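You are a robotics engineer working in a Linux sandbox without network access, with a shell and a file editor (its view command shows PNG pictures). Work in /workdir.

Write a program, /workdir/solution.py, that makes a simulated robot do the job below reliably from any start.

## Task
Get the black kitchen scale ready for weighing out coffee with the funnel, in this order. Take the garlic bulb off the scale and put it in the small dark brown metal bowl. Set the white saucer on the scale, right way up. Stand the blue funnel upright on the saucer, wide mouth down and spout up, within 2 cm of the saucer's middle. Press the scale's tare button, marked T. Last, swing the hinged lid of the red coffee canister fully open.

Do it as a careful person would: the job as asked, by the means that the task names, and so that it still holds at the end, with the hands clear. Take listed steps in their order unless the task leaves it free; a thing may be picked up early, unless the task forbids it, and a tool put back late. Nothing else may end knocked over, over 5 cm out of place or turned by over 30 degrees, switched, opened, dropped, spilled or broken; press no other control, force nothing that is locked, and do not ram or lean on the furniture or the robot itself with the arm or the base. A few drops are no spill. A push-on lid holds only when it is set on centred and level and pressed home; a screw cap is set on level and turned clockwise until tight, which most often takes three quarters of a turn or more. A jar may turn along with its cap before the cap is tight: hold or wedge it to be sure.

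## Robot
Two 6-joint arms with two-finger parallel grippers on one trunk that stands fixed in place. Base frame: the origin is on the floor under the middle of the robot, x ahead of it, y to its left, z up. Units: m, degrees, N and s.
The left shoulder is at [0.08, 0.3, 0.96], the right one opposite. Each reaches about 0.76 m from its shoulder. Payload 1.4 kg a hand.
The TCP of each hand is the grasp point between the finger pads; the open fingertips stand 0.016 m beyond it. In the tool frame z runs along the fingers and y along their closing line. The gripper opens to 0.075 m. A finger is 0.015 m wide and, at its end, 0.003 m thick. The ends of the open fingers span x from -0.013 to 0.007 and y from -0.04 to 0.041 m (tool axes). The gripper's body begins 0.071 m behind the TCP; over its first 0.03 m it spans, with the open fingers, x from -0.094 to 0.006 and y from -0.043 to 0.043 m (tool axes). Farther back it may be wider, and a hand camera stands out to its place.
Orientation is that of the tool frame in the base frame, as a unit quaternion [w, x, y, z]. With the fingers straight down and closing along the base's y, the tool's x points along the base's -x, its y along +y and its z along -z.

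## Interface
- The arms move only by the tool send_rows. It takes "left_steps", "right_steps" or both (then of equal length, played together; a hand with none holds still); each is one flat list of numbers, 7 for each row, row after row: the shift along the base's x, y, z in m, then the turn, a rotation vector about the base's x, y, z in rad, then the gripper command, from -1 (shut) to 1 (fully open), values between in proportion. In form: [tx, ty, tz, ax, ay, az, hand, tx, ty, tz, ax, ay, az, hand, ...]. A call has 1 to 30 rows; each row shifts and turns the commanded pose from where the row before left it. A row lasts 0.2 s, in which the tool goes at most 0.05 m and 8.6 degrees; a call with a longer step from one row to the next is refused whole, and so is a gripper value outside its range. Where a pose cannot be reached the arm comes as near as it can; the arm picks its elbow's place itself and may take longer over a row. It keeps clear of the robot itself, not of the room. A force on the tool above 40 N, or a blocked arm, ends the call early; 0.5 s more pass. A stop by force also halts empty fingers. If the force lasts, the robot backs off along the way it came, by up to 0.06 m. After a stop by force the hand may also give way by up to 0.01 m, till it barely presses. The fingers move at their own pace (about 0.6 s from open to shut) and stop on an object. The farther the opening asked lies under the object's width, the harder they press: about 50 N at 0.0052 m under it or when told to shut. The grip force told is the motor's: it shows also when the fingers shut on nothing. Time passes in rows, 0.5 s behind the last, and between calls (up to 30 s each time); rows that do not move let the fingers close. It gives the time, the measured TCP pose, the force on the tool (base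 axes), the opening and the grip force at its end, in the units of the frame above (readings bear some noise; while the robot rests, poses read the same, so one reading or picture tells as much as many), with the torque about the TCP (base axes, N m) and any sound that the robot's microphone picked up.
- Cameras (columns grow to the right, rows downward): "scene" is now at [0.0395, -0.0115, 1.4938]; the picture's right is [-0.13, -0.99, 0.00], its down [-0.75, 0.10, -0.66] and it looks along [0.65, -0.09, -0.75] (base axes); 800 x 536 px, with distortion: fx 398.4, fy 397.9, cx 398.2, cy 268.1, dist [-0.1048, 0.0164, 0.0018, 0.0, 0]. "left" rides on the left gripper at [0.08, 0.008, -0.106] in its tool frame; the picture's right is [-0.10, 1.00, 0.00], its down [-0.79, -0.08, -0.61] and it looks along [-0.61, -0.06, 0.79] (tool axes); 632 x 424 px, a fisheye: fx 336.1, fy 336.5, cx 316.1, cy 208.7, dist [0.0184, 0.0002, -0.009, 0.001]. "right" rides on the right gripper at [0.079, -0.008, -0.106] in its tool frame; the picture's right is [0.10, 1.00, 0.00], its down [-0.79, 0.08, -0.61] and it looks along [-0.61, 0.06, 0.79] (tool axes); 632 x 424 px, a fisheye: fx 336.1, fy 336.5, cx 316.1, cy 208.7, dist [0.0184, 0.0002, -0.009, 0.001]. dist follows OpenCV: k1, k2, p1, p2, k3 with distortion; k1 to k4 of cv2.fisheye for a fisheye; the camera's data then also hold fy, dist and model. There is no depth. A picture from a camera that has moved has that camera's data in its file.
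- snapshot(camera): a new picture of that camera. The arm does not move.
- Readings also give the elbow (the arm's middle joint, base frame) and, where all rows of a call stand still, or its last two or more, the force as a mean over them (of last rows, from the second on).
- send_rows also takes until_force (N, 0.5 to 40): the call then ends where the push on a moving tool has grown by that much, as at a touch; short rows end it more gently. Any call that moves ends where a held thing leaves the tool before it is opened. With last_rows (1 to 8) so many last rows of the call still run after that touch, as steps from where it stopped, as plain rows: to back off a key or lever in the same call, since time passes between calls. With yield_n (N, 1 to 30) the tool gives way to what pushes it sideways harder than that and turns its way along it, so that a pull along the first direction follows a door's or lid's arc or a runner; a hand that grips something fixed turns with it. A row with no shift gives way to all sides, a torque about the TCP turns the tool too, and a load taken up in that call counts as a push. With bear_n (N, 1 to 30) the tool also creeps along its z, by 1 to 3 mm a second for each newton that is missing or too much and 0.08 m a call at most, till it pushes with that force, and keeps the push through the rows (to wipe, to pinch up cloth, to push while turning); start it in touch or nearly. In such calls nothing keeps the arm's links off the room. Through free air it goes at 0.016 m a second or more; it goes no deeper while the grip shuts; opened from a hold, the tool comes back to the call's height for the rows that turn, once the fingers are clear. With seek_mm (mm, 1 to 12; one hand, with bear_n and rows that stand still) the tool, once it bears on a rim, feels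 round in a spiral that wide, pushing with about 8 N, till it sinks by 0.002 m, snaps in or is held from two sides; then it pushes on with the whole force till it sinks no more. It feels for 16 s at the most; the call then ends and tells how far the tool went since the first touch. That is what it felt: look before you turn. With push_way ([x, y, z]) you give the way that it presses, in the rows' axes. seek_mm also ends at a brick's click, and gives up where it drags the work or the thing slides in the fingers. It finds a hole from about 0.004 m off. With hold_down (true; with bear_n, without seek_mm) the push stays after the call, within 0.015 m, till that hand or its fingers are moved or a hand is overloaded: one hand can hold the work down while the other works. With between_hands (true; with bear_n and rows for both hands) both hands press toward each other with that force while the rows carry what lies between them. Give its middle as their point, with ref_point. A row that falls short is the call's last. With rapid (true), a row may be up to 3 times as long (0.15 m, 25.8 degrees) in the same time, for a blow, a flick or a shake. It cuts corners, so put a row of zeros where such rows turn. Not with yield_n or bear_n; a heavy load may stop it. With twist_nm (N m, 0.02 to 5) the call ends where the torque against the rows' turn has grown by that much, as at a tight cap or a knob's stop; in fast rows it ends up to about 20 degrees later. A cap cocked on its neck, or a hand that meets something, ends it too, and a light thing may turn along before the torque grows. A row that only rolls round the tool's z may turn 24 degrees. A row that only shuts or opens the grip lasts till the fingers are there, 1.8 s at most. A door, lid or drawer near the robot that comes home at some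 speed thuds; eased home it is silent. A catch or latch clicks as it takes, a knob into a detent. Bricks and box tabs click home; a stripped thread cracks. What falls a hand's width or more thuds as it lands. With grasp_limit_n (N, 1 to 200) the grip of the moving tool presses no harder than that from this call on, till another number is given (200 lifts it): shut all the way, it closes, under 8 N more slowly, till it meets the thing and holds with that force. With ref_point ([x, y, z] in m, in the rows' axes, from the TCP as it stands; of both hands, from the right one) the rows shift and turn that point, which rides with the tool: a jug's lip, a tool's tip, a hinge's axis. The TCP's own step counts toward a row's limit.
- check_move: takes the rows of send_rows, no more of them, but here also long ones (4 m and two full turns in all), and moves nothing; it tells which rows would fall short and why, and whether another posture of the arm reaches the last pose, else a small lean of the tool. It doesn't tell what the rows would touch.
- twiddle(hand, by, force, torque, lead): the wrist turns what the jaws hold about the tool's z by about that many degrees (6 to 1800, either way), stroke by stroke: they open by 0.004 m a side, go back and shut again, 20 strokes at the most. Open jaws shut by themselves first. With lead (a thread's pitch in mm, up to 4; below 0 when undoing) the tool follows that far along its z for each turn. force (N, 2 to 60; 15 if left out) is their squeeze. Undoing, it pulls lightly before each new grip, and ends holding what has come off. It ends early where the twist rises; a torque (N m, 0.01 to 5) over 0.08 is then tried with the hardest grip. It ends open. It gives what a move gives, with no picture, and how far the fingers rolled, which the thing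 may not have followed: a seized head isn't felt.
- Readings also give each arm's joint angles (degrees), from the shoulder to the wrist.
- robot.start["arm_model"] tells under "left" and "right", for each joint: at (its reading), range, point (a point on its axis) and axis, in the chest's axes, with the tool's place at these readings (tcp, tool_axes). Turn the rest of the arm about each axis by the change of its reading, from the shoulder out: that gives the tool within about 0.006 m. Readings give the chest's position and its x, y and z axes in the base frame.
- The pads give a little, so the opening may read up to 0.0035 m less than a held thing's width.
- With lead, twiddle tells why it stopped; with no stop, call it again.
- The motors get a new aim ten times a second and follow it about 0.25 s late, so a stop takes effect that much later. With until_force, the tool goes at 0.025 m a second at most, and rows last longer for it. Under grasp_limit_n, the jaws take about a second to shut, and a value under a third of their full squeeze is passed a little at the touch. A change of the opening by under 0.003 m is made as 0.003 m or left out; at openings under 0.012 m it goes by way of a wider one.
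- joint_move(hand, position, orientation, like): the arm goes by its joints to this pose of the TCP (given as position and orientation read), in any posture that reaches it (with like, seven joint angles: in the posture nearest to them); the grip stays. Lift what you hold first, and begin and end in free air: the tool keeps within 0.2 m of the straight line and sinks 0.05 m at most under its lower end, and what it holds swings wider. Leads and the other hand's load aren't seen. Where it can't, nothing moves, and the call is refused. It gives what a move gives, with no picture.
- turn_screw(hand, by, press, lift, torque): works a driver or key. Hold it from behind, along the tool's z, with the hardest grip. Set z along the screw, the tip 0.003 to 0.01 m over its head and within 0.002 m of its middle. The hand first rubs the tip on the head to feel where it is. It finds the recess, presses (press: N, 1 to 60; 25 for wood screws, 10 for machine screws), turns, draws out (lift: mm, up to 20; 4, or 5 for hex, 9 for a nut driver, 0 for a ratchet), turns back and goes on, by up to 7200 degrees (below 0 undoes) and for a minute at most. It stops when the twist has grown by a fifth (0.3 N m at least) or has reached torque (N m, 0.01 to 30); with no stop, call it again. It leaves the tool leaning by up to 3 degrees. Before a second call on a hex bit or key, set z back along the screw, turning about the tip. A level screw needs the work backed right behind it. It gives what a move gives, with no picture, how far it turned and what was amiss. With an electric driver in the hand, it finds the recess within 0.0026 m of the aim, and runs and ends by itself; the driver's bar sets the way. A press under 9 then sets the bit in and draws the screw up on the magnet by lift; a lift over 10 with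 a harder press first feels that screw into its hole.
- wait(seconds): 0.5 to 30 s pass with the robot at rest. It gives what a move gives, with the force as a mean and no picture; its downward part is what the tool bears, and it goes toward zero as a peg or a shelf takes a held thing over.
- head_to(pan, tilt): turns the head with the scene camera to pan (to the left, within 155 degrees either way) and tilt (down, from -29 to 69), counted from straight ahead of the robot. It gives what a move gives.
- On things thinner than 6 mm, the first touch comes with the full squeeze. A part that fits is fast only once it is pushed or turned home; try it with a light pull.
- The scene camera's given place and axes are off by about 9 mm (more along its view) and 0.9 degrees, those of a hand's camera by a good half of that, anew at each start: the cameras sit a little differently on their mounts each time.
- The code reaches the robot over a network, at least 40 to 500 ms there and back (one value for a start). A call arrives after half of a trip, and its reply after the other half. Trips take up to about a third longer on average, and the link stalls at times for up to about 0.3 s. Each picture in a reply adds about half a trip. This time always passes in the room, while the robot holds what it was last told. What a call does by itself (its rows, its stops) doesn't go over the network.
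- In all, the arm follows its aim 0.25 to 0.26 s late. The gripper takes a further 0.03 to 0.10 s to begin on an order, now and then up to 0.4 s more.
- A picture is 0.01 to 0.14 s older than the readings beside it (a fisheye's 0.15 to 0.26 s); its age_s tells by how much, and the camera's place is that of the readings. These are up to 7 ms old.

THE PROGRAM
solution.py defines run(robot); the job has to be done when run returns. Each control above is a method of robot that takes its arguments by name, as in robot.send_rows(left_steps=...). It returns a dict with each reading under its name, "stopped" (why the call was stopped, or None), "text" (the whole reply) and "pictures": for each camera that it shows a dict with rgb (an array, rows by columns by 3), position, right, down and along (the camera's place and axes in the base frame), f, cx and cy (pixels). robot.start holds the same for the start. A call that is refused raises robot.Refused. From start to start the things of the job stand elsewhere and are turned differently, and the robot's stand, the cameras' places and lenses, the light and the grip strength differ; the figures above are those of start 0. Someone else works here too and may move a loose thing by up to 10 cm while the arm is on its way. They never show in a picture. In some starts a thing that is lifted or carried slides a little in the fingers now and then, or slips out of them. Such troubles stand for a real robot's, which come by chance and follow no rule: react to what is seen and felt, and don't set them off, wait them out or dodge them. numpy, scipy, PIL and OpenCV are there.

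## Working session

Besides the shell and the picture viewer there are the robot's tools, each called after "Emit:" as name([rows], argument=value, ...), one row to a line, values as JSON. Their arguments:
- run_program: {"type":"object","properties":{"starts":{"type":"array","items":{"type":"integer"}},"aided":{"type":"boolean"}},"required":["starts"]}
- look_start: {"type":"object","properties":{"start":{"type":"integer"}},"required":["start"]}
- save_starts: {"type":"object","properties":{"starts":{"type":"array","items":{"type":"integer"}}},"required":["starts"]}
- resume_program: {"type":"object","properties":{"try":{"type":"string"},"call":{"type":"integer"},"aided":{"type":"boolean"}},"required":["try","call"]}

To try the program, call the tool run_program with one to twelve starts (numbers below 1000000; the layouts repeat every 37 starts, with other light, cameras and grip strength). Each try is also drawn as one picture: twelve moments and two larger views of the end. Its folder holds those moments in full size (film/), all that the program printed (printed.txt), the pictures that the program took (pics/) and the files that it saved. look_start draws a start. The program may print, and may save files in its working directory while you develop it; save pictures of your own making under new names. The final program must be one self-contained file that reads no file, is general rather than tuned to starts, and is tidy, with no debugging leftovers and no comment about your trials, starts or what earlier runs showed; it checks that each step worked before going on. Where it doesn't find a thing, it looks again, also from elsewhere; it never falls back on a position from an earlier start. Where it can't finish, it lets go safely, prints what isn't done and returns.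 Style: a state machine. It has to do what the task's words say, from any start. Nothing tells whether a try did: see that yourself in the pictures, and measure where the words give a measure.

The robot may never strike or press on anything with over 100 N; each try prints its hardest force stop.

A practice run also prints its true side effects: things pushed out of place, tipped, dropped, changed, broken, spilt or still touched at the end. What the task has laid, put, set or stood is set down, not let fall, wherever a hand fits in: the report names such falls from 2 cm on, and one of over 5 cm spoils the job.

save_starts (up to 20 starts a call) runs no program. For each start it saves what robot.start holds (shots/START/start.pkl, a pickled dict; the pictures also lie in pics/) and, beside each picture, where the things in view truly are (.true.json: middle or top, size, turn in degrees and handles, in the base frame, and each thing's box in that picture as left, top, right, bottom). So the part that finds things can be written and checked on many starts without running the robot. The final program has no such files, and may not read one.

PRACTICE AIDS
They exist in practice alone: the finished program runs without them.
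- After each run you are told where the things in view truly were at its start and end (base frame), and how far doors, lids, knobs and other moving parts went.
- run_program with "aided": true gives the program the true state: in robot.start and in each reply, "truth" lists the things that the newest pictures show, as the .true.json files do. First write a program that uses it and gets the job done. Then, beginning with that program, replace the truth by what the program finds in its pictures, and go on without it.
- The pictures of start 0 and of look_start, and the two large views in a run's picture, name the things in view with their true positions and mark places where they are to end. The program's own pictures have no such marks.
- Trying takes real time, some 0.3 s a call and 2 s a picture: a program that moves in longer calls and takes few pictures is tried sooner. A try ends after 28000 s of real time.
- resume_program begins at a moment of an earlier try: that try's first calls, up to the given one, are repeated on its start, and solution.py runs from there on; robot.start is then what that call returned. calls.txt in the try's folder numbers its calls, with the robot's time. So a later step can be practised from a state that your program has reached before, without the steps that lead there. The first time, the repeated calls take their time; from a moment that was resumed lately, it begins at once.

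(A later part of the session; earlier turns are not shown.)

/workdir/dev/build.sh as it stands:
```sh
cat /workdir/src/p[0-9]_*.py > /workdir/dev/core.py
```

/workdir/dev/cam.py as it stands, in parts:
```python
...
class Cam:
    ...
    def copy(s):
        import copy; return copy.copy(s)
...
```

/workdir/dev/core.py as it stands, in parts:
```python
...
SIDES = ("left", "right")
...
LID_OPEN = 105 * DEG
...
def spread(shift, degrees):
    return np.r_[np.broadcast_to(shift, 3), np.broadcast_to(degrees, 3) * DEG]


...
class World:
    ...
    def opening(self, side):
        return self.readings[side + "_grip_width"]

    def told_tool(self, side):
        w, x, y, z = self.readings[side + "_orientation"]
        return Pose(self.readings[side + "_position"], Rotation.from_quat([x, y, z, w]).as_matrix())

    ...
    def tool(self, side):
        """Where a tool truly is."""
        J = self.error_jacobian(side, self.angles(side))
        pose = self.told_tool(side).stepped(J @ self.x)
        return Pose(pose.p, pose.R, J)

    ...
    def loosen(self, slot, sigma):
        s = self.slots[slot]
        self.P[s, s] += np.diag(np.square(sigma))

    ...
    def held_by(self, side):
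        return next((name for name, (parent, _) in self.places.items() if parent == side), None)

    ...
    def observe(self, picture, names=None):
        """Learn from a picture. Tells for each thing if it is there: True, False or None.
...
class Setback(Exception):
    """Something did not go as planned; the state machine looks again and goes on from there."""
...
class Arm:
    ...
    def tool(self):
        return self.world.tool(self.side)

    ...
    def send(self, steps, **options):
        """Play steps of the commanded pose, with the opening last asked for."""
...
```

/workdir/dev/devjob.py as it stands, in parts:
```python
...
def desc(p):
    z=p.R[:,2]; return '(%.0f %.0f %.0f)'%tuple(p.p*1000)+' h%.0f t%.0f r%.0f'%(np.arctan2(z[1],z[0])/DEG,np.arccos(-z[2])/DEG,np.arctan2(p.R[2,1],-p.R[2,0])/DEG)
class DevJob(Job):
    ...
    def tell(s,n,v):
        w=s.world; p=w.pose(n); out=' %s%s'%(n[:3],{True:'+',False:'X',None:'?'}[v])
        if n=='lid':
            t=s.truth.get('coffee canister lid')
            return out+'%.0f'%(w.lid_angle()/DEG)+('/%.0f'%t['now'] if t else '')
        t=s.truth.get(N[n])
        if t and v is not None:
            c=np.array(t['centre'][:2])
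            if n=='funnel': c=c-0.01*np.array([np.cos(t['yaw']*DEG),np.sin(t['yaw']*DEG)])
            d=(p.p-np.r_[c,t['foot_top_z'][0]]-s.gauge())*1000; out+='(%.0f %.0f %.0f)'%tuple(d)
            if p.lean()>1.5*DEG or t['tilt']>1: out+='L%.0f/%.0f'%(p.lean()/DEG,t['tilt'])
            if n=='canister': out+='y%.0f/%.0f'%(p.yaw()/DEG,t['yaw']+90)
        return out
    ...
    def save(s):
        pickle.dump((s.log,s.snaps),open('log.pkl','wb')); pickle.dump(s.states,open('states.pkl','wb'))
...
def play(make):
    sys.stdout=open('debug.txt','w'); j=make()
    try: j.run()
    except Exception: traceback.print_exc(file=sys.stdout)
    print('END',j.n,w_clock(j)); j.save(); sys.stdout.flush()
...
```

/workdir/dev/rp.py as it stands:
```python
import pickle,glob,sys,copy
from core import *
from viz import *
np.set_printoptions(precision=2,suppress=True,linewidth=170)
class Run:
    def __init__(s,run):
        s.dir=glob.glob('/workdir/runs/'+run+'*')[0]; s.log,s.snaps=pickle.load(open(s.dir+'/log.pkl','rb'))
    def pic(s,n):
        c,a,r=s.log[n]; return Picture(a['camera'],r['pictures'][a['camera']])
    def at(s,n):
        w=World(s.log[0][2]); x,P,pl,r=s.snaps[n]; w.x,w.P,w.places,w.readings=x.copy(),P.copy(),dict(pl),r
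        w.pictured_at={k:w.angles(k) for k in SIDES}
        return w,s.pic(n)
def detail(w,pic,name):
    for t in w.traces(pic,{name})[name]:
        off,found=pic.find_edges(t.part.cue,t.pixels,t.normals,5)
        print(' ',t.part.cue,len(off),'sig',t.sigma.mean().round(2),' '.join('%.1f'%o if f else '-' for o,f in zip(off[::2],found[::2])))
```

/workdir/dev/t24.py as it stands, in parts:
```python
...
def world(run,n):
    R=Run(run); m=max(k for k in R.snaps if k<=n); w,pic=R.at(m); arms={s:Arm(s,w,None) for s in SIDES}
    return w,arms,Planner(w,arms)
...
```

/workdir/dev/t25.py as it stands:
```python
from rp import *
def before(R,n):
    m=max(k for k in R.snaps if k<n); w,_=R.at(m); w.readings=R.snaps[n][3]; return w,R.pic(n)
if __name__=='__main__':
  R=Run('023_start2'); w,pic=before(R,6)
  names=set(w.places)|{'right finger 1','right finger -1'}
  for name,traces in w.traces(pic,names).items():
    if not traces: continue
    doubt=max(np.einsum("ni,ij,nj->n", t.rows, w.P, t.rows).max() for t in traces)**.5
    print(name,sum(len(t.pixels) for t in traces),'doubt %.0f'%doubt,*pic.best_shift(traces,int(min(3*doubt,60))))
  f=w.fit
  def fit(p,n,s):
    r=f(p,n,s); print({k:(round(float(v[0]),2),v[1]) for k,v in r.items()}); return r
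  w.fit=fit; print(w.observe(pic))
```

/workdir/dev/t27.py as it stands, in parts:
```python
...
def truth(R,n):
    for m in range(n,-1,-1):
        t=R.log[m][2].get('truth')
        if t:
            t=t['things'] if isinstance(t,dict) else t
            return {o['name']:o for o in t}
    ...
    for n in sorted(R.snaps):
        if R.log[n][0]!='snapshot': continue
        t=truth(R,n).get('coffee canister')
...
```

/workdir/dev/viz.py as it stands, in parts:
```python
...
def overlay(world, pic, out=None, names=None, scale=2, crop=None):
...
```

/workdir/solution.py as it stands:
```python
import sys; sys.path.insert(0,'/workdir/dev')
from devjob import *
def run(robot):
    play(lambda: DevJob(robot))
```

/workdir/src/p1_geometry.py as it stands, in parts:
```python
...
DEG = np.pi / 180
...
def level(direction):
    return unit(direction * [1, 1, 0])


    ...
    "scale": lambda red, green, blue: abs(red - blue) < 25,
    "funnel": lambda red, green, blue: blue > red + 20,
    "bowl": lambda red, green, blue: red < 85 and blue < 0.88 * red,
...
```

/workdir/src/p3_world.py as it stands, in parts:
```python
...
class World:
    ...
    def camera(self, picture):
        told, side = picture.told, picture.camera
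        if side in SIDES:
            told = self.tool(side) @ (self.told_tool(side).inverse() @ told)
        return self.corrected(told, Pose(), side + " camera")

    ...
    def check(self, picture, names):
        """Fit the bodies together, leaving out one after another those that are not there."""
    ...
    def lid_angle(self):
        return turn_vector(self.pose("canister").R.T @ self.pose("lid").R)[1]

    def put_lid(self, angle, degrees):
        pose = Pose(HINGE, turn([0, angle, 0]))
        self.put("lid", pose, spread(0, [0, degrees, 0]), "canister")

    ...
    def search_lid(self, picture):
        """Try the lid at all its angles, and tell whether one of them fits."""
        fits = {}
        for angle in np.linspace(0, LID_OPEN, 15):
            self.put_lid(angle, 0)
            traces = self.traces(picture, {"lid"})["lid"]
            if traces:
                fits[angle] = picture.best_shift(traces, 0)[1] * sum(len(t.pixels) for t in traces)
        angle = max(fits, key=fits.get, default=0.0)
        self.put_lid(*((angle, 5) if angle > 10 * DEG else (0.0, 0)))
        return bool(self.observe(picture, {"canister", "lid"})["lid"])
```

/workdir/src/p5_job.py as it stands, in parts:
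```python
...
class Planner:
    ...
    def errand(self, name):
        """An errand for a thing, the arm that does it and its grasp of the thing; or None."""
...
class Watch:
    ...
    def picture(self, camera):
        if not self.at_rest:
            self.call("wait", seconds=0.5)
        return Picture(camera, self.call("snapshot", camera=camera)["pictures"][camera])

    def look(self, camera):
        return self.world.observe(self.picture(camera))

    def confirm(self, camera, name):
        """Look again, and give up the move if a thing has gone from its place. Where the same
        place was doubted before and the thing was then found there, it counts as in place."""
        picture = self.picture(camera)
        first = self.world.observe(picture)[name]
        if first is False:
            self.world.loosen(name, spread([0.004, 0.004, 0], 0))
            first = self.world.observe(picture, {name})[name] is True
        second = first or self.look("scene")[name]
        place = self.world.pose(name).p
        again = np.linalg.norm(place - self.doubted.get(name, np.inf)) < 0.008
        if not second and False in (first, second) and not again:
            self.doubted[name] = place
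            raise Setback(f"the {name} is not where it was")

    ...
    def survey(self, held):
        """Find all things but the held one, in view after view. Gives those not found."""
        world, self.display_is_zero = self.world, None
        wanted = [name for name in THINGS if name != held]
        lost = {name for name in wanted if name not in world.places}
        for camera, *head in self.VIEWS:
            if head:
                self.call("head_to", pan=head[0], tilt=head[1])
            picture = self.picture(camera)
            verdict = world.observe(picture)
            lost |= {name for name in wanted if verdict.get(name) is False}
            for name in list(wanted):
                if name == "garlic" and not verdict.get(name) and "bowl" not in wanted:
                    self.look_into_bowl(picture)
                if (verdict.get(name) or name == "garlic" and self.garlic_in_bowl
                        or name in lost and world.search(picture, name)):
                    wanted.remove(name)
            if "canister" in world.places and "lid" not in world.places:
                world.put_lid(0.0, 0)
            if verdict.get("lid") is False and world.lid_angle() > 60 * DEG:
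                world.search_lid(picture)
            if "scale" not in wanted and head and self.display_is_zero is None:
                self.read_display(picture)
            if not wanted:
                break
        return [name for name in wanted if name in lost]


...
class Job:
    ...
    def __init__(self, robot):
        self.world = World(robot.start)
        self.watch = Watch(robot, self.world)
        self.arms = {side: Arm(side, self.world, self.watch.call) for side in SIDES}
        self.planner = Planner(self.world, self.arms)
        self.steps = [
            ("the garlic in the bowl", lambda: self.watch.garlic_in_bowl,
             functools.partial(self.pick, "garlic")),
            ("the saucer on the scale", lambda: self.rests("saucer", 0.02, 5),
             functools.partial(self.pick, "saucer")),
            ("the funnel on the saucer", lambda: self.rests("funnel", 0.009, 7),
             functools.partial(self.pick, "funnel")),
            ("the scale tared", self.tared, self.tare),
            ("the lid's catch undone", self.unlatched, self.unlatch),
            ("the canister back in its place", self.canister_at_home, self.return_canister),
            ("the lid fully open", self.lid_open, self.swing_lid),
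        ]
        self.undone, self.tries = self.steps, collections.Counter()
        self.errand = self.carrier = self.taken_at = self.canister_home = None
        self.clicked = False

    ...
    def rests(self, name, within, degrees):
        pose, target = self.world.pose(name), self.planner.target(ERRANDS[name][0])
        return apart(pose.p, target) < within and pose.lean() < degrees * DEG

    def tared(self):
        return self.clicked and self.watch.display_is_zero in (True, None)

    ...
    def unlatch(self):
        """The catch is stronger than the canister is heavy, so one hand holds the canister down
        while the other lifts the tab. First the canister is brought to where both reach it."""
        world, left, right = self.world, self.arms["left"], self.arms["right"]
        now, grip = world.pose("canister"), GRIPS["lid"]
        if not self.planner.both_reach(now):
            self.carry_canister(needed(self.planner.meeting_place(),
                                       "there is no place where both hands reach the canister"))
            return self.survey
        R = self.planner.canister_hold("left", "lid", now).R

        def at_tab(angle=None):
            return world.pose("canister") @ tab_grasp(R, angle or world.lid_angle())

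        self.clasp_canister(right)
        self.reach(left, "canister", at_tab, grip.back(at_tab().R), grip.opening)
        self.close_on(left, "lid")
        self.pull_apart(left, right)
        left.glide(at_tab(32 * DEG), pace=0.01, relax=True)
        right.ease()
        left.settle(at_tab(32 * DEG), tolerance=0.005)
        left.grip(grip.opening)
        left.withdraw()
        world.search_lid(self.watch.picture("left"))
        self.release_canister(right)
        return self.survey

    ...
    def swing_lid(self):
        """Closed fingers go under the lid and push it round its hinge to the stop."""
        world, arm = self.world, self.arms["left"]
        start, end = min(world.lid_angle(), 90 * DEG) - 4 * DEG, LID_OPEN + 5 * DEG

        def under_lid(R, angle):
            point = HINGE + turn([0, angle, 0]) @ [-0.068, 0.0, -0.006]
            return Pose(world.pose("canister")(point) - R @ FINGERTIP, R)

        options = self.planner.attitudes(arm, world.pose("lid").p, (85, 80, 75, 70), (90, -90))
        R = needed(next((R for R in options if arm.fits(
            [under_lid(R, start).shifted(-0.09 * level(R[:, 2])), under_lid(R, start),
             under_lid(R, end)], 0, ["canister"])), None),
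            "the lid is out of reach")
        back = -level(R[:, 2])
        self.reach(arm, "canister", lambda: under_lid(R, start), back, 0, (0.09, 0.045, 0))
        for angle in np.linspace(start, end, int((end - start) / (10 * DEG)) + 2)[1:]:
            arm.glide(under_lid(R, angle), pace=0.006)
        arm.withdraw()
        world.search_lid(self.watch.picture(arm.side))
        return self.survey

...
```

```bash
cd /workdir/dev && cat > mm.py <<'E'
# mm.py COLS SCALE run:n[:raw] ...   overlays redrawn from the log
from rp import *
from PIL import Image, ImageDraw
cols,sc=int(sys.argv[1]),float(sys.argv[2]); ims=[]; runs={}
for a in sys.argv[3:]:
    r,n,*crop=a.split(':'); n=int(n)
    R=runs.get(r) or runs.setdefault(r,Run(r)); w,pic=R.at(n); overlay(w,pic,'/tmp/o.png'); im=Image.open('/tmp/o.png').convert('RGB')
    if crop: im=im.crop(tuple(int(x) for x in crop[0].split(','))).resize((1264,848))
    elif im.size==(1600,1072): im=im.crop((168,150,1432,998))
    im=im.resize((int(im.width*sc),int(im.height*sc)),Image.LANCZOS); ImageDraw.Draw(im).text((3,3),a,fill=(255,255,0)); ims.append(im)
w=max(i.width for i in ims);h=max(i.height for i in ims)
M=Image.new('RGB',(w*cols,h*((len(ims)+cols-1)//cols)))
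for k,i in enumerate(ims): M.paste(i,((k%cols)*w,(k//cols)*h))
M.save('/workdir/pics/m.png')
E
python3 mm.py 3 0.5 025_start42:119 025_start42:123 025_start42:129 025_start48:251 025_start48:255 025_start48:283; sed -n '/#11[6-9] /p;/#1[23][0-9] /p' ../runs/025_start42/debug.txt | grep -v look | cut -c1-120
```

```text
 #117 t159 r -> (669 -166 1027) h12 t55 r0  err [-1. -0. -2.] 0.0deg lead [ 3. -1. -4.] w16.8
 #120 t164 r -> (604 -6 1051) h28 t56 r0 via1 err [  2.  -3. -12.] 1.7deg lead [0. 1. 8.] w16.8
 #124 t170 r -> (607 -4 1044) h28 t51 r0  err [-1. -0. 14.] 2.1deg lead [ 1.  1. -6.] w16.8
 #125 t171 r -> (607 -4 1044) h28 t51 r0  err [-1. -0. -2.] 0.6deg lead [ 2.  1. -3.] w16.8
 #126 t172 r -> (607 -4 1044) h28 t51 r0  err [ 2.  1. -8.] 0.7deg lead [0. 0. 5.] w16.8
 #127 t173 r -> (607 -4 1044) h28 t51 r0  err [ 0.  1. -6.] 0.8deg lead [ 0. -0. 10.] w16.8
 #130 t178 r -> (606 -4 1032) h28 t50 r0  err [-0. -0.  5.] 0.6deg lead [0. 0. 5.] w16.8
 #131 t179 r -> (606 -4 1032) h28 t50 r0  err [-0. -0.  5.] 0.7deg lead [0. 0. 0.] w16.8
 #132 t180 r -> (606 -4 1032) h28 t50 r0  err [ 1. -0.  4.] 0.8deg lead [-0.  0. -3.] w16.8
 #133 t181 r -> (606 -4 1032) h28 t50 r0  err [-1. -1.  3.] 0.2deg lead [ 1.  1. -7.] w16.8
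 #134 grip 0.075 0.1 0.0288 0.2
 #135 t183 r -> (605 -5 1032) h28 t50 r0  err [-1.  0. -7.] 1.0deg lead [ 1. -0.  7.] w49.8
 #136 t185 r -> (563 -27 1063) h28 t49 r0  err [ 1.  1. -5.] 0.5deg lead [-1. -1.  5.] w49.8
 #139 t191 r -> (230 -300 1050) h0 t22 r0 via1 err [1. 1. 2.] 0.5deg lead [-1. -1. -2.] w49.8
```

View /workdir/pics/m.png

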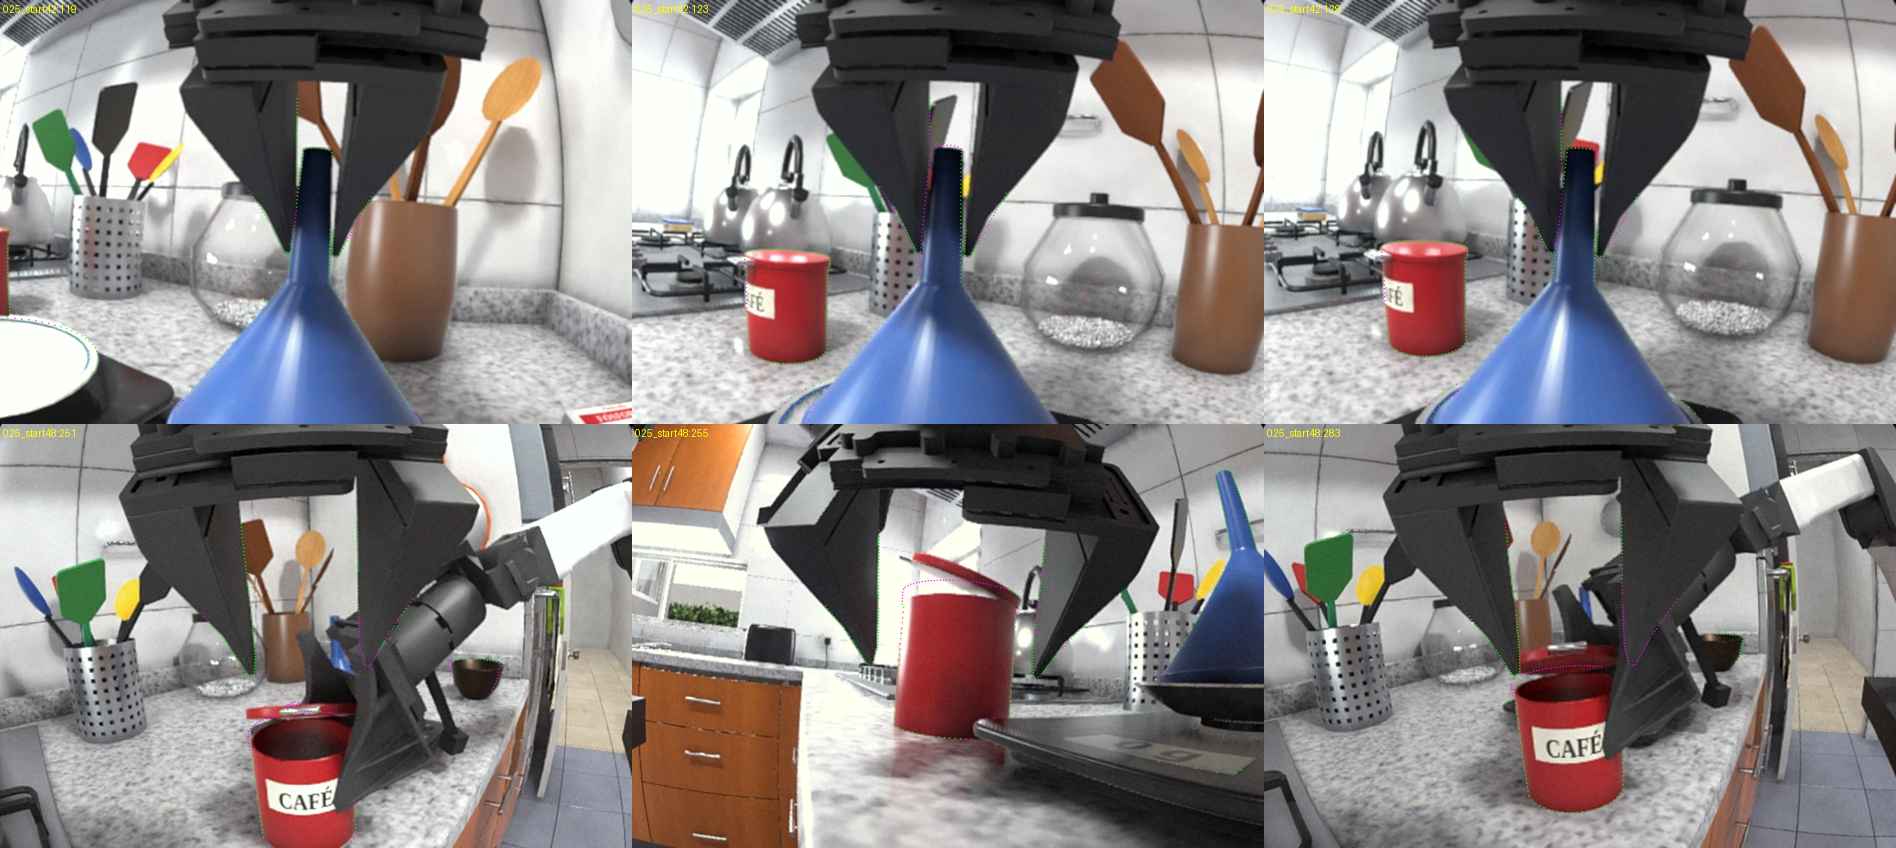

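```bash
cd /workdir/dev && cat > t30.py <<'E'
from rp import *
from t25 import before
R=Run('025_start42')
for n in (119,122):
    w,pic=before(R,n); print(n); detail(w,pic,'funnel'); print(w.fit(pic,set(w.places),{})); detail(w,pic,'funnel')
E
python3 t30.py | cut -c1-330; grep -h "funX" ../runs/02[45]_*/debug.txt | sed -E 's/.*#([0-9]+) look ([a-z]+).*(funX[^ ]*( [-0-9]+ [-0-9]+\)[^ ]*)?).*/\1 \2 \3/' | tr '\n' ';' | cut -c1-1500
```

```text
119
  blue 43 sig 0.81 -0.9 2.5 -0.1 -0.6 -0.7 -0.7 -0.9 -1.0 -1.2 -0.8 -1.0 -1.0 -1.1 -0.4 -0.3 -0.1 -0.7 -1.2 -0.1 0.0 0.1 3.3
  blue 58 sig 0.85 -0.2 -0.4 -0.4 -1.0 -1.4 -1.8 - - - -0.2 -0.1 -0.4 -0.5 -0.4 -0.4 -0.0 -0.3 -0.9 -1.1 -1.1 -1.1 0.6 0.7 0.4 -0.1 -0.2 0.1 0.1 0.3
{'canister': (np.float64(1.0), 22), 'saucer': (np.float64(0.8727272727272727), 55), 'funnel': (np.float64(0.8910891089108911), 101)}
  blue 42 sig 0.8 2.5 1.7 -0.3 -0.4 -0.3 -0.5 -0.6 -0.1 -0.8 -0.7 -0.7 -0.7 0.0 -0.4 -0.1 -0.0 -0.3 0.1 0.1 -0.4 2.8
  blue 59 sig 0.85 0.0 -0.1 -0.1 -0.6 -1.3 -1.4 - - - -0.0 0.1 -0.1 -0.4 -0.3 -0.3 0.3 -0.1 -0.5 -0.6 -0.6 -0.7 0.3 0.5 0.3 0.3 -0.4 -0.2 -0.0 0.0 -0.1
122
  blue 42 sig 0.8 1.2 0.6 -1.4 1.5 -1.4 -1.4 -1.3 -1.4 -1.3 1.8 -3.1 -1.1 -1.3 0.3 0.7 1.0 1.0 1.0 1.9 2.3 -
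  blue 59 sig 0.85 0.5 0.8 0.8 - - - - - - - - - 0.4 0.8 0.9 1.3 1.8 0.5 -0.2 -0.2 -0.3 -1.5 -1.4 -0.4 -1.0 -1.0 -0.5 0.1 -0.2 -0.2
{'canister': (np.float64(0.8939393939393939), 66), 'saucer': (np.float64(0.8571428571428571), 14), 'funnel': (np.float64(0.7524752475247525), 101), 'lid': (np.float64(0.9444444444444444), 36)}
  blue 40 sig 0.81 1.1 0.9 -1.7 -0.8 -0.8 -0.8 -0.9 -1.1 -1.6 -3.0 -2.9 -1.4 -0.1 0.4 0.8 1.1 0.3 1.3 1.9 2.0
  blue 61 sig 0.85 0.5 0.3 1.0 0.7 - - - - - - - - -0.0 0.4 0.5 0.8 1.0 1.2 0.3 -0.0 0.0 -0.0 -1.0 -1.0 -0.2 -0.9 -0.9 -0.5 0.4 -0.2 -0.3
134 right funX(1 -0 0);134 right funX(1 -0 1);134 right funX(1 -0 1);138 right funX(1 2 1);138 right funX(1 2 1);183 right funX(-0 0 2);186 right funX(-4 -2 2)L4/2;186 right funX(-4 -1 2)L4/2;186 right funX(-4 -1 2)L4/2;190 right funX(-2 -0 6)L1/2;192 right funX(0 -1 4)L1/2;129 right funX(2 1 1);137 right funX(2 -0 0);137 right funX(1 -0 0);137 right funX(1 -0 0);141 right funX(-0 3 4)L2/1;141 right funX(-0 3 4)L2/1;141 right funX(-0 3 4)L2/1;135 right funX(-3 -1 3)L0/2;122 right funX(-0 -0 3)L2/2;123 right funX(-0 -0 3)L2/2;123 right funX(-0 -0 3)L2/2;129 right funX(0 -0 6)L1/5;129 right funX(0 -0 6)L1/5;191 right funX(-4 -6 8)L6/6;126 right funX(-0 1 1);126 right funX(-0 1 1);132 right funX(2 1 2)L0/2;140 right funX(1 1 3)L1/2;131 right funX(0 0 2)L0/2;131 right funX(1 -2 0);131 right funX(1 -2 1);131 right funX(1 -2 1);157 right funX(-2 -2 2)L5/2;157 right funX(-2 -2 2)L5/2;157 right funX(-2 -2 2)L5/2;
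```

```bash
cd /workdir/dev && cat > t30.py <<'E'
from rp import *
from t25 import before
for run,n in (('025_start42',122),('025_start42',129)):
    R=Run(run)
    w,pic=before(R,n); f=w.fit
    def fit(p,nn,s):
        r=f(p,nn,s); print('  ',s,{k:(round(float(v[0]),2),v[1]) for k,v in r.items()}); return r
    w.fit=fit; print(n,w.observe(pic)); x,P=w.x.copy(),w.P.copy()
    w.loosen('funnel',spread(.002,3)); print(w.observe(pic)); detail(w,pic,'funnel')
    x,P=w.x.copy(),w.P.copy(); w.loosen('funnel',spread(.002,3)); print('plain',f(pic,{'funnel'},{}))
E
python3 t30.py | cut -c1-250
```

```text
   {} {'canister': (0.89, 66), 'saucer': (0.8, 15), 'funnel': (0.35, 103), 'lid': (0.94, 36)}
   {} {'canister': (0.89, 66), 'saucer': (0.8, 15), 'lid': (0.94, 36)}
122 {'canister': True, 'scale': None, 'saucer': True, 'funnel': False, 'bowl': None, 'lid': True}
   {'funnel': array([ 2, -2])} {'funnel': (0.64, 99)}
   {} {'canister': (0.89, 66), 'saucer': (0.76, 17), 'lid': (0.94, 36)}
{'canister': True, 'scale': None, 'saucer': True, 'funnel': True, 'bowl': None, 'lid': True}
  blue 41 sig 0.8 3.3 2.0 -0.5 0.2 0.4 0.2 0.1 -0.2 -0.8 -2.3 -2.2 -1.4 -0.2 0.2 0.3 0.4 -0.5 0.4 0.9 0.6 -
  blue 62 sig 0.86 0.6 0.6 0.8 1.4 - - - - - - - - -0.5 -0.2 -0.1 0.2 0.4 -0.5 -0.6 -0.2 -0.5 -0.7 -0.6 -0.5 -0.2 -0.2 -1.0 -1.0 -0.2 -0.3 -0.5
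plain {'funnel': (np.float64(0.65), 100)}
   {} {'canister': (0.89, 66), 'saucer': (0.87, 15), 'funnel': (0.77, 104), 'lid': (0.92, 38)}
129 {'canister': True, 'scale': None, 'saucer': True, 'funnel': True, 'bowl': None, 'lid': True}
   {'funnel': array([0, 2])} {'funnel': (0.36, 103)}
   {} {'canister': (0.89, 66), 'saucer': (0.87, 15), 'lid': (0.92, 38)}
{'canister': True, 'scale': None, 'saucer': True, 'funnel': False, 'bowl': None, 'lid': True}
  blue 42 sig 0.79 - - 3.2 -0.1 -0.1 0.1 0.1 0.0 0.1 -0.2 -1.6 0.4 0.5 0.7 0.7 0.7 0.4 0.2 0.5 0.9 3.8
  blue 63 sig 0.87 0.1 0.2 0.3 0.4 - - - - - - - - -1.0 -0.9 -1.1 -0.7 -0.6 -1.3 -0.1 0.3 0.1 -0.7 -0.7 2.5 0.1 0.1 -0.5 -0.5 -0.3 -0.3 -0.2 0.0
plain {'funnel': (np.float64(0.3627450980392157), 102)}
```

```bash
cd /workdir && cat > dev/sub.py <<'E'
def sub(p,pairs):
    p='/workdir/src/'+p; s=open(p).read()
    for a,b in pairs:
        assert s.count(a)==1,(p,a,s.count(a))
        s=s.replace(a,b)
    open(p,'w').write(s)
E
cd dev && python3 - <<'E'
from sub import sub
sub('p1_geometry.py',[('blue > red + 20,','blue > 1.25 * red + 4,')])
sub('p3_world.py',[
('''        """Try the lid at all its angles, and tell whether one of them fits."""
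        fits = {}
''','''        """Try the lid at all its angles, and tell whether one of them fits."""
        former, fits = (self.places["lid"], self.x.copy(), self.P.copy()), {}
'''),
('''        angle = max(fits, key=fits.get, default=0.0)
        self.put_lid(*((angle, 5) if angle > 10 * DEG else (0.0, 0)))
        return bool(self.observe(picture, {"canister", "lid"})["lid"])
''','''        for angle in sorted(fits, key=fits.get, reverse=True)[:2]:
            self.put_lid(*((angle, 5) if angle > 10 * DEG else (0.0, 0)))
            if self.observe(picture, {"canister", "lid"})["lid"]:
                return True
        self.places["lid"], self.x, self.P = former
        return False
'''),
])
E
sh build.sh; cat > t31.py <<'E'
# lid search on every logged picture, from the true and from a wrong belief
from rp import *
from t27b import truth
import collections
C=collections.Counter(); bad=[]
for run in sys.argv[1:]:
    R=Run(run)
    for n in sorted(R.snaps):
        if R.log[n][0]!='snapshot' or n<170: continue
        t=truth(R,n).get('coffee canister lid')
        if not t: continue
        w,pic=R.at(n)
        if not w.check(pic,{'canister'}).get('canister'): continue
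        a=t['now']; k='shut' if a<5 else 'ajar' if a<60 else 'open'
        x,P=w.x.copy(),w.P.copy()
        res=[]
        for b in (0,25,105):
            w.x,w.P=x.copy(),P.copy(); w.put_lid(b*DEG,8 if b else 0)
            v=w.observe(pic,{'canister','lid'})['lid']
            ok=abs(w.lid_angle()/DEG-a)<7
            C[pic.camera[0],k,b,'ok' if v and ok else 'WRONG' if v else str(v)]+=1
            if v and not ok: bad.append((run[-2:],n,pic.camera[0],b,round(w.lid_angle()/DEG),round(a)))
        w.x,w.P=x.copy(),P.copy(); v=w.search_lid(pic); ok=abs(w.lid_angle()/DEG-a)<7
        C[pic.camera[0],k,'search','ok' if v and ok else 'WRONG' if v else str(v)]+=1
        if v and not ok: bad.append((run[-2:],n,pic.camera[0],'S',round(w.lid_angle()/DEG),round(a)))
for c in 'slr':
  for k in ('shut','ajar','open'):
    print(c,k,' | '.join('%s: '%b+' '.join('%s %d'%(r,C[c,k,b,r]) for r in ('ok','WRONG','False','None') if C[c,k,b,r]) for b in (0,25,105,'search')))
print(bad[:50])
E
sed -n '1,9p' t27.py > t27b.py; python3 t31.py 025_start48 025_start56 025_start42 025_start51 024_start29 024_start7 | cut -c1-1800
```

```text
s shut 0: ok 17 | 25: ok 16 False 1 | 105: False 17 | search: ok 17
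s ajar 0: WRONG 5 False 9 | 25: ok 14 | 105: False 14 | search: ok 10 WRONG 4
s open 0: False 6 | 25: False 6 | 105: ok 6 | search: ok 6
l shut 0: ok 57 False 13 None 2 | 25: ok 40 WRONG 1 False 24 None 7 | 105: False 67 None 5 | search: ok 57 False 15
l ajar 0: False 71 None 5 | 25: ok 55 WRONG 1 False 16 None 4 | 105: False 66 None 10 | search: ok 65 False 11
l open 0: False 6 | 25: False 6 | 105: ok 6 | search: ok 6
r shut 0: ok 49 None 4 | 25: ok 27 False 22 None 4 | 105: False 43 None 10 | search: ok 49 False 4
r ajar 0: False 17 | 25: ok 11 False 6 | 105: False 15 None 2 | search: ok 14 False 3
r open 0:  | 25:  | 105:  | search: 
[('48', 187, 'l', 25, -9, 0), ('48', 337, 'l', 25, -29, 16), ('56', 343, 's', 0, 0, 24), ('42', 370, 's', 0, 0, 26), ('42', 370, 's', 'S', 0, 26), ('51', 322, 's', 0, 0, 21), ('51', 322, 's', 'S', 0, 21), ('29', 390, 's', 0, 0, 21), ('29', 390, 's', 'S', 0, 21), ('t7', 297, 's', 0, 0, 21), ('t7', 297, 's', 'S', 0, 21)]
```

```bash
cd /workdir/dev && python3 - <<'E'
from sub import sub
sub('p5_job.py',[
('''    def look(self, camera):
        return self.world.observe(self.picture(camera))
''','''    def study(self, picture):
        """Learn from a picture, and find the lid anew if it is not at its angle. The scene
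        camera cannot tell a shut lid from one that is ajar."""
        verdict = self.world.observe(picture)
        if verdict.get("canister") and verdict.get("lid") is False and (
                picture.camera in SIDES or self.world.lid_angle() > 60 * DEG):
            verdict["lid"] = self.world.search_lid(picture)
        return verdict

    def look(self, camera):
        return self.study(self.picture(camera))
'''),
('''        first = self.world.observe(picture)[name]
''','''        first = self.study(picture)[name]
'''),
('''            verdict = world.observe(picture)
            lost''','''            verdict = self.study(picture)
            lost'''),
('''            if verdict.get("lid") is False and world.lid_angle() > 60 * DEG:
                world.search_lid(picture)
''',''),
('''            if not wanted:
                break
''','''            if not wanted and verdict.get("lid") is not False:
                break
'''),
('''        world.search_lid(self.watch.picture("left"))
''','''        world.put_lid(24 * DEG, 5)
        self.watch.look("left")
'''),
('''        world.search_lid(self.watch.picture(arm.side))
''','''        world.put_lid(LID_OPEN, 5)
        self.watch.look(arm.side)
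'''),
('''lambda: self.rests("funnel", 0.009, 7),
''','''self.funnel_stands,
'''),
('''    def tared(self):
''','''    def funnel_stands(self):
        """Judged more strictly just after it is set down than from the taring on."""
        return self.rests("funnel", 0.013, 10) if self.clicked else self.rests("funnel", 0.009, 7)

    def tared(self):
'''),
])
E
sh build.sh; cat > sol_drop.py <<'E'
import sys; sys.path.insert(0,'/workdir/dev')
from devjob import *
class Dropper(DevJob):
    """Practice only: lets each thing go once on its way, to exercise the recovery."""
    def __init__(s,robot):
        super().__init__(robot); s.done=set()
        rng=np.random.default_rng(int(abs(robot.start['pictures']['scene']['position'][0])*1e6))
        s.frac={n:rng.uniform(0,1) for n in ('garlic','saucer','funnel')}
        for a in s.arms.values():
            def wrap(a=a,send=a.send):
                def f(steps,**k):
                    n=s.errand.name if s.carrier is a else None
                    if n and n not in s.done and len(steps)>8 and s.world.held_by(a.side):
                        s.done.add(n); m=max(1,int(len(steps)*s.frac[n])); send(steps[:m],**k)
                        print('== DROP',n,m,len(steps),desc(a.tool))
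                        try:
                            a.opening=min(.075,s.world.opening(a.side)+(.03 if n=='saucer' else .012)); send([np.zeros(6)]*4)
                            if n=='saucer': send([np.r_[-.012*level(a.tool.R[:,2]),0,0,0]]*2+[np.zeros(6)])
                        except Setback: pass
                        a.opening=0; send([np.zeros(6)]*2); a.commanded=s.world.told_tool(a.side)
                        raise Setback('dropped')
                    return send(steps,**k)
                a.send=f
            wrap()
        s.steps=s.steps[:3]; s.undone=s.steps
def run(robot):
    play(lambda: Dropper(robot))
E
cp sol_drop.py ../solution.py; python3 -c "import sol_drop"
```

```text
(no output)
```

Emit:
run_program(starts=[1,4,5,6,9], aided=true)

```text
start 1: the program ran to its end; ended at 118 s after 65 calls; force stops 0; side effects: none; picture: runs/026_start1/film.png
truly, at the start (base frame, m): garlic middle [0.638, -0.026, 0.936], turned 109.0 degrees; copper bowl middle [0.505, -0.315, 0.93], turned -76.0 degrees; saucer middle [0.48, 0.245, 0.911], turned -112.0 degrees; kitchen scale pan top [0.598, 0.0, 0.918], turned -90.0 degrees; funnel middle [0.674, -0.181, 0.962], turned -90.0 degrees; kitchen scale tare button middle [0.494, -0.055, 0.919], slid to -0.0 (shut 0.0, open 0.002); coffee canister lid middle [0.658, 0.2, 0.989], turned to -0.0 degrees (shut 0.0, open 105.0); silicone pot grip middle [0.35, -0.542, 1.051], turned -90.0 degrees; front right gas knob middle [0.56, 0.55, 0.919], turned to 0.0 degrees (shut 0.0, open 180.0); coffee canister middle [0.66, 0.2, 0.942], turned -90.0 degrees; silicone pot grip middle [0.35, -0.626, 1.051], turned -90.0 degrees; matches box middle [0.68, -0.34, 0.915], turned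 -90.0 degrees; utensil unit top drawer middle [0.644, -0.215, 0.719], slid to 0.0 (shut 0.0, open 0.43); back right gas knob middle [0.56, 0.613, 0.919], turned to 0.0 degrees (shut 0.0, open 180.0); kitchen scale middle [0.58, 0.0, 0.909], turned -90.0 degrees; oven function knob middle [0.391, -0.577, 1.18], turned to 0.0 degrees (shut 0.0, open 120.0)
truly, at the end (base frame, m): garlic middle [0.549, -0.112, 0.91], turned -45.0 degrees; copper bowl middle [0.505, -0.315, 0.93], turned -76.0 degrees; saucer middle [0.48, 0.245, 0.911], turned -112.0 degrees; kitchen scale pan top [0.598, 0.0, 0.918], turned -90.0 degrees; funnel middle [0.685, -0.179, 0.962], turned -92.0 degrees; kitchen scale tare button middle [0.494, -0.055, 0.919], slid to -0.0 (shut 0.0, open 0.002); coffee canister lid middle [0.658, 0.2, 0.989], turned to -0.0 degrees (shut 0.0, open 105.0); silicone pot grip middle [0.35, -0.542, 1.051], turned -90.0 degrees; oven function knob middle [0.391, -0.577, 1.18], turned to 0.0 degrees (shut 0.0, open 120.0); silicone pot grip middle [0.35, -0.626, 1.051], turned -90.0 degrees; front right gas knob middle [0.56, 0.55, 0.919], turned to 0.0 degrees (shut 0.0, open 180.0); strainer middle [0.6, -0.423, 1.291], turned -90.0 degrees
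truly, parts that move: kitchen scale tare button slides from 0 (shut) to 2 (open) mm: -0 at the start, -0 to -0 on the way, -0 at the end; coffee canister lid turns from 0 (shut) to 105 (open) degrees: -0 at the start, -0 to -0 on the way, -0 at the end; front right gas knob turns from 0 (shut) to 180 (open) degrees: 0 at the start, 0 to 0 on the way, 0 at the end; utensil unit top drawer slides from 0 (shut) to 430 (open) mm: 0 at the start, 0 to 0 on the way, 0 at the end; back right gas knob turns from 0 (shut) to 180 (open) degrees: 0 at the start, 0 to 0 on the way, 0 at the end; oven function knob turns from 0 (shut) to 120 (open) degrees: 0 at the start, 0 to 0 on the way, 0 at the end

start 4: the program ran to its end; ended at 283 s after 201 calls; force stops 0; side effects: none; picture: runs/026_start4/film.png
truly, at the start (base frame, m): garlic middle [0.559, 0.024, 0.936], turned -76.0 degrees; copper bowl middle [0.501, -0.187, 0.93], turned 1.0 degrees; saucer middle [0.526, 0.243, 0.911], turned 99.0 degrees; kitchen scale pan top [0.598, 0.05, 0.918], turned -90.0 degrees; funnel middle [0.623, -0.161, 0.962], turned -90.0 degrees; kitchen scale tare button middle [0.494, -0.005, 0.919], slid to -0.0 (shut 0.0, open 0.002); coffee canister lid middle [0.658, 0.25, 0.989], turned to -0.0 degrees (shut 0.0, open 105.0); silicone pot grip middle [0.35, -0.492, 1.051], turned -90.0 degrees; silicone pot grip middle [0.35, -0.575, 1.051], turned -90.0 degrees; coffee canister middle [0.66, 0.25, 0.942], turned -90.0 degrees; kitchen scale middle [0.58, 0.05, 0.909], turned -90.0 degrees; matches box middle [0.68, -0.29, 0.915], turned -90.0 degrees; oven function knob middle [0.391, -0.527, 1.18], turned to 0.0 degrees (shut 0.0, open 120.0);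 printed tea towel middle [0.35, -0.682, 0.968], its own corners [[0.34, -0.624, 0.824], [0.345, -0.733, 0.823], [0.353, -0.736, 0.862], [0.359, -0.625, 0.859]], 6% lying open; front right gas knob middle [0.56, 0.6, 0.919], turned to 0.0 degrees (shut 0.0, open 180.0); utensil unit top drawer middle [0.644, -0.165, 0.719], slid to 0.0 (shut 0.0, open 0.43)
truly, at the end (base frame, m): garlic middle [0.507, -0.187, 0.916], turned -13.0 degrees; copper bowl middle [0.501, -0.187, 0.93], turned 2.0 degrees; saucer middle [0.599, 0.047, 0.929], turned 82.0 degrees; kitchen scale pan top [0.599, 0.05, 0.918], turned -90.0 degrees; funnel middle [0.595, 0.036, 1.0], turned -104.0 degrees; kitchen scale tare button middle [0.494, -0.005, 0.919], slid to -0.0 (shut 0.0, open 0.002); coffee canister lid middle [0.658, 0.25, 0.989], turned to -0.0 degrees (shut 0.0, open 105.0); silicone pot grip middle [0.35, -0.492, 1.051], turned -90.0 degrees; silicone pot grip middle [0.35, -0.575, 1.051], turned -90.0 degrees; oven function knob middle [0.391, -0.527, 1.18], turned to 0.0 degrees (shut 0.0, open 120.0); printed tea towel middle [0.35, -0.682, 0.968], its own corners [[0.34, -0.624, 0.824], [0.345, -0.733, 0.823], [0.353, -0.736, 0.862], [0.359, -0.625, 0.859]], 6% lying open; strainer middle [0.6, -0.373, 1.291], turned -90.0 degrees; kitchen scale middle [0.581, 0.05, 0.909], turned -90.0 degrees; coffee canister middle [0.66, 0.25, 0.942], turned -90.0 degrees
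truly, parts that move: kitchen scale tare button slides from 0 (shut) to 2 (open) mm: -0 at the start, -0 to -0 on the way, -0 at the end; coffee canister lid turns from 0 (shut) to 105 (open) degrees: -0 at the start, -0 to -0 on the way, -0 at the end; oven function knob turns from 0 (shut) to 120 (open) degrees: 0 at the start, 0 to 0 on the way, 0 at the end; front right gas knob turns from 0 (shut) to 180 (open) degrees: 0 at the start, 0 to 0 on the way, 0 at the end; utensil unit top drawer slides from 0 (shut) to 430 (open) mm: 0 at the start, 0 to 0 on the way, 0 at the end; oven door turns from 0 (shut) to 88 (open) degrees: -0 at the start, -0 to -0 on the way, -0 at the end; back right gas knob turns from 0 (shut) to 180 (open) degrees: 0 at the start, 0 to 0 on the way, 0 at the end

start 5: the program ran to its end; ended at 107 s after 62 calls; force stops 0; side effects: none; picture: runs/026_start5/film.png
truly, at the start (base frame, m): garlic middle [0.574, -0.034, 0.936], turned -8.0 degrees; copper bowl middle [0.454, -0.242, 0.93], turned 63.0 degrees; saucer middle [0.488, 0.199, 0.911], turned -39.0 degrees; kitchen scale pan top [0.598, 0.0, 0.918], turned -90.0 degrees; funnel middle [0.662, -0.174, 0.962], turned -90.0 degrees; kitchen scale tare button middle [0.494, -0.055, 0.919], slid to -0.0 (shut 0.0, open 0.002); coffee canister lid middle [0.658, 0.2, 0.989], turned to -0.0 degrees (shut 0.0, open 105.0); silicone pot grip middle [0.35, -0.542, 1.051], turned -90.0 degrees; front right gas knob middle [0.56, 0.55, 0.919], turned to 0.0 degrees (shut 0.0, open 180.0); coffee canister middle [0.66, 0.2, 0.942], turned -90.0 degrees; silicone pot grip middle [0.35, -0.626, 1.051], turned -90.0 degrees; matches box middle [0.68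, -0.34, 0.915], turned -90.0 degrees; utensil unit top drawer middle [0.644, -0.215, 0.719], slid to 0.0 (shut 0.0, open 0.43); back right gas knob middle [0.56, 0.613, 0.919], turned to 0.0 degrees (shut 0.0, open 180.0); kitchen scale middle [0.58, 0.0, 0.909], turned -90.0 degrees; oven function knob middle [0.391, -0.577, 1.18], turned to 0.0 degrees (shut 0.0, open 120.0)
truly, at the end (base frame, m): garlic middle [0.547, -0.109, 0.917], turned -17.0 degrees; copper bowl middle [0.454, -0.242, 0.93], turned 63.0 degrees; saucer middle [0.488, 0.199, 0.911], turned -39.0 degrees; kitchen scale pan top [0.598, 0.0, 0.918], turned -90.0 degrees; funnel middle [0.662, -0.174, 0.962], turned -90.0 degrees; kitchen scale tare button middle [0.494, -0.055, 0.919], slid to -0.0 (shut 0.0, open 0.002); coffee canister lid middle [0.658, 0.2, 0.989], turned to -0.0 degrees (shut 0.0, open 105.0); silicone pot grip middle [0.35, -0.542, 1.051], turned -90.0 degrees; oven function knob middle [0.391, -0.577, 1.18], turned to 0.0 degrees (shut 0.0, open 120.0); silicone pot grip middle [0.35, -0.626, 1.051], turned -90.0 degrees; strainer middle [0.6, -0.423, 1.291], turned -90.0 degrees; front right gas knob middle [0.56, 0.55, 0.919], turned to 0.0 degrees (shut 0.0, open 180.0)
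truly, parts that move: kitchen scale tare button slides from 0 (shut) to 2 (open) mm: -0 at the start, -0 to -0 on the way, -0 at the end; coffee canister lid turns from 0 (shut) to 105 (open) degrees: -0 at the start, -0 to -0 on the way, -0 at the end; front right gas knob turns from 0 (shut) to 180 (open) degrees: 0 at the start, 0 to 0 on the way, 0 at the end; utensil unit top drawer slides from 0 (shut) to 430 (open) mm: 0 at the start, 0 to 0 on the way, 0 at the end; back right gas knob turns from 0 (shut) to 180 (open) degrees: 0 at the start, 0 to 0 on the way, 0 at the end; oven function knob turns from 0 (shut) to 120 (open) degrees: 0 at the start, 0 to 0 on the way, 0 at the end

start 6: the program ran to its end; ended at 512 s after 282 calls; force stops 0; side effects: none; picture: runs/026_start6/film.png
truly, at the start (base frame, m): garlic middle [0.61, 0.055, 0.936], turned 0.0 degrees; copper bowl middle [0.463, -0.261, 0.93], turned -22.0 degrees; saucer middle [0.501, 0.178, 0.911], turned -175.0 degrees; kitchen scale pan top [0.598, 0.0, 0.918], turned -90.0 degrees; funnel middle [0.622, -0.179, 0.962], turned -90.0 degrees; kitchen scale tare button middle [0.494, -0.055, 0.919], slid to -0.0 (shut 0.0, open 0.002); coffee canister lid middle [0.658, 0.2, 0.989], turned to -0.0 degrees (shut 0.0, open 105.0); silicone pot grip middle [0.35, -0.542, 1.051], turned -90.0 degrees; front right gas knob middle [0.56, 0.55, 0.919], turned to 0.0 degrees (shut 0.0, open 180.0); coffee canister middle [0.66, 0.2, 0.942], turned -90.0 degrees; silicone pot grip middle [0.35, -0.626, 1.051], turned -90.0 degrees; matches box middle [0.68, -0.34, 0.915], turned -90.0 degrees; utensil unit top drawer middle [0.644, -0.215, 0.719], slid to 0.0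 (shut 0.0, open 0.43); back right gas knob middle [0.56, 0.613, 0.919], turned to 0.0 degrees (shut 0.0, open 180.0); kitchen scale middle [0.58, 0.0, 0.909], turned -90.0 degrees; oven function knob middle [0.391, -0.577, 1.18], turned to 0.0 degrees (shut 0.0, open 120.0)
truly, at the end (base frame, m): garlic middle [0.459, -0.259, 0.916], turned 52.0 degrees; copper bowl middle [0.463, -0.262, 0.93], turned -23.0 degrees; saucer middle [0.598, 0.001, 0.929], turned 160.0 degrees; kitchen scale pan top [0.598, 0.0, 0.918], turned -90.0 degrees; funnel middle [0.6, -0.01, 1.001], turned -74.0 degrees; kitchen scale tare button middle [0.494, -0.055, 0.919], slid to -0.0 (shut 0.0, open 0.002); coffee canister lid middle [0.658, 0.2, 0.989], turned to -0.0 degrees (shut 0.0, open 105.0); silicone pot grip middle [0.35, -0.542, 1.051], turned -90.0 degrees; oven function knob middle [0.391, -0.577, 1.18], turned to 0.0 degrees (shut 0.0, open 120.0); silicone pot grip middle [0.35, -0.626, 1.051], turned -90.0 degrees; front right gas knob middle [0.56, 0.55, 0.919], turned to 0.0 degrees (shut 0.0, open 180.0); strainer middle [0.6, -0.423, 1.291], turned -90.0 degrees; coffee canister middle [0.66, 0.2, 0.942], turned -90.0 degrees
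truly, parts that move: kitchen scale tare button slides from 0 (shut) to 2 (open) mm: -0 at the start, -0 to -0 on the way, -0 at the end; coffee canister lid turns from 0 (shut) to 105 (open) degrees: -0 at the start, -0 to -0 on the way, -0 at the end; front right gas knob turns from 0 (shut) to 180 (open) degrees: 0 at the start, 0 to 0 on the way, 0 at the end; utensil unit top drawer slides from 0 (shut) to 430 (open) mm: 0 at the start, 0 to 0 on the way, 0 at the end; back right gas knob turns from 0 (shut) to 180 (open) degrees: 0 at the start, 0 to 0 on the way, 0 at the end; oven function knob turns from 0 (shut) to 120 (open) degrees: 0 at the start, 0 to 0 on the way, 0 at the end; utensil unit second drawer slides from 0 (shut) to 430 (open) mm: 0 at the start, 0 to 0 on the way, 0 at the end; kettle whistle turns from 0 (shut) to 70 (open) degrees: -0 at the start, -0 to -0 on the way, -0 at the end

start 9: the program ran to its end; ended at 345 s after 247 calls; force stops 0; side effects: none; picture: runs/026_start9/film.png
truly, at the start (base frame, m): garlic middle [0.573, 0.042, 0.936], turned 177.0 degrees; copper bowl middle [0.496, -0.303, 0.93], turned -137.0 degrees; saucer middle [0.464, 0.183, 0.911], turned 12.0 degrees; kitchen scale pan top [0.598, 0.0, 0.918], turned -90.0 degrees; funnel middle [0.643, -0.171, 0.962], turned -90.0 degrees; kitchen scale tare button middle [0.494, -0.055, 0.919], slid to -0.0 (shut 0.0, open 0.002); coffee canister lid middle [0.658, 0.2, 0.989], turned to -0.0 degrees (shut 0.0, open 105.0); silicone pot grip middle [0.35, -0.542, 1.051], turned -90.0 degrees; front right gas knob middle [0.56, 0.55, 0.919], turned to 0.0 degrees (shut 0.0, open 180.0); coffee canister middle [0.66, 0.2, 0.942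], turned -90.0 degrees; silicone pot grip middle [0.35, -0.626, 1.051], turned -90.0 degrees; matches box middle [0.68, -0.34, 0.915], turned -90.0 degrees; utensil unit top drawer middle [0.644, -0.215, 0.719], slid to 0.0 (shut 0.0, open 0.43); back right gas knob middle [0.56, 0.613, 0.919], turned to 0.0 degrees (shut 0.0, open 180.0); kitchen scale middle [0.58, 0.0, 0.909], turned -90.0 degrees; oven function knob middle [0.391, -0.577, 1.18], turned to 0.0 degrees (shut 0.0, open 120.0)
truly, at the end (base frame, m): garlic middle [0.492, -0.301, 0.924], turned 133.0 degrees; copper bowl middle [0.496, -0.303, 0.93], turned -137.0 degrees; saucer middle [0.599, -0.003, 0.929], turned -6.0 degrees; kitchen scale pan top [0.598, 0.0, 0.918], turned -90.0 degrees; funnel middle [0.604, -0.011, 1.001], turned -59.0 degrees; kitchen scale tare button middle [0.494, -0.055, 0.919], slid to -0.0 (shut 0.0, open 0.002); coffee canister lid middle [0.658, 0.2, 0.989], turned to -0.0 degrees (shut 0.0, open 105.0); silicone pot grip middle [0.35, -0.542, 1.051], turned -90.0 degrees; oven function knob middle [0.391, -0.577, 1.18], turned to 0.0 degrees (shut 0.0, open 120.0); silicone pot grip middle [0.35, -0.626, 1.051], turned -90.0 degrees; front right gas knob middle [0.56, 0.55, 0.919], turned to 0.0 degrees (shut 0.0, open 180.0); strainer middle [0.6, -0.423, 1.291], turned -90.0 degrees
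truly, parts that move: kitchen scale tare button slides from 0 (shut) to 2 (open) mm: -0 at the start, -0 to -0 on the way, -0 at the end; coffee canister lid turns from 0 (shut) to 105 (open) degrees: -0 at the start, -0 to -0 on the way, -0 at the end; front right gas knob turns from 0 (shut) to 180 (open) degrees: 0 at the start, 0 to 0 on the way, 0 at the end; utensil unit top drawer slides from 0 (shut) to 430 (open) mm: 0 at the start, 0 to 0 on the way, 0 at the end; back right gas knob turns from 0 (shut) to 180 (open) degrees: 0 at the start, 0 to 0 on the way, 0 at the end; oven function knob turns from 0 (shut) to 120 (open) degrees: 0 at the start, 0 to 0 on the way, 0 at the end
```

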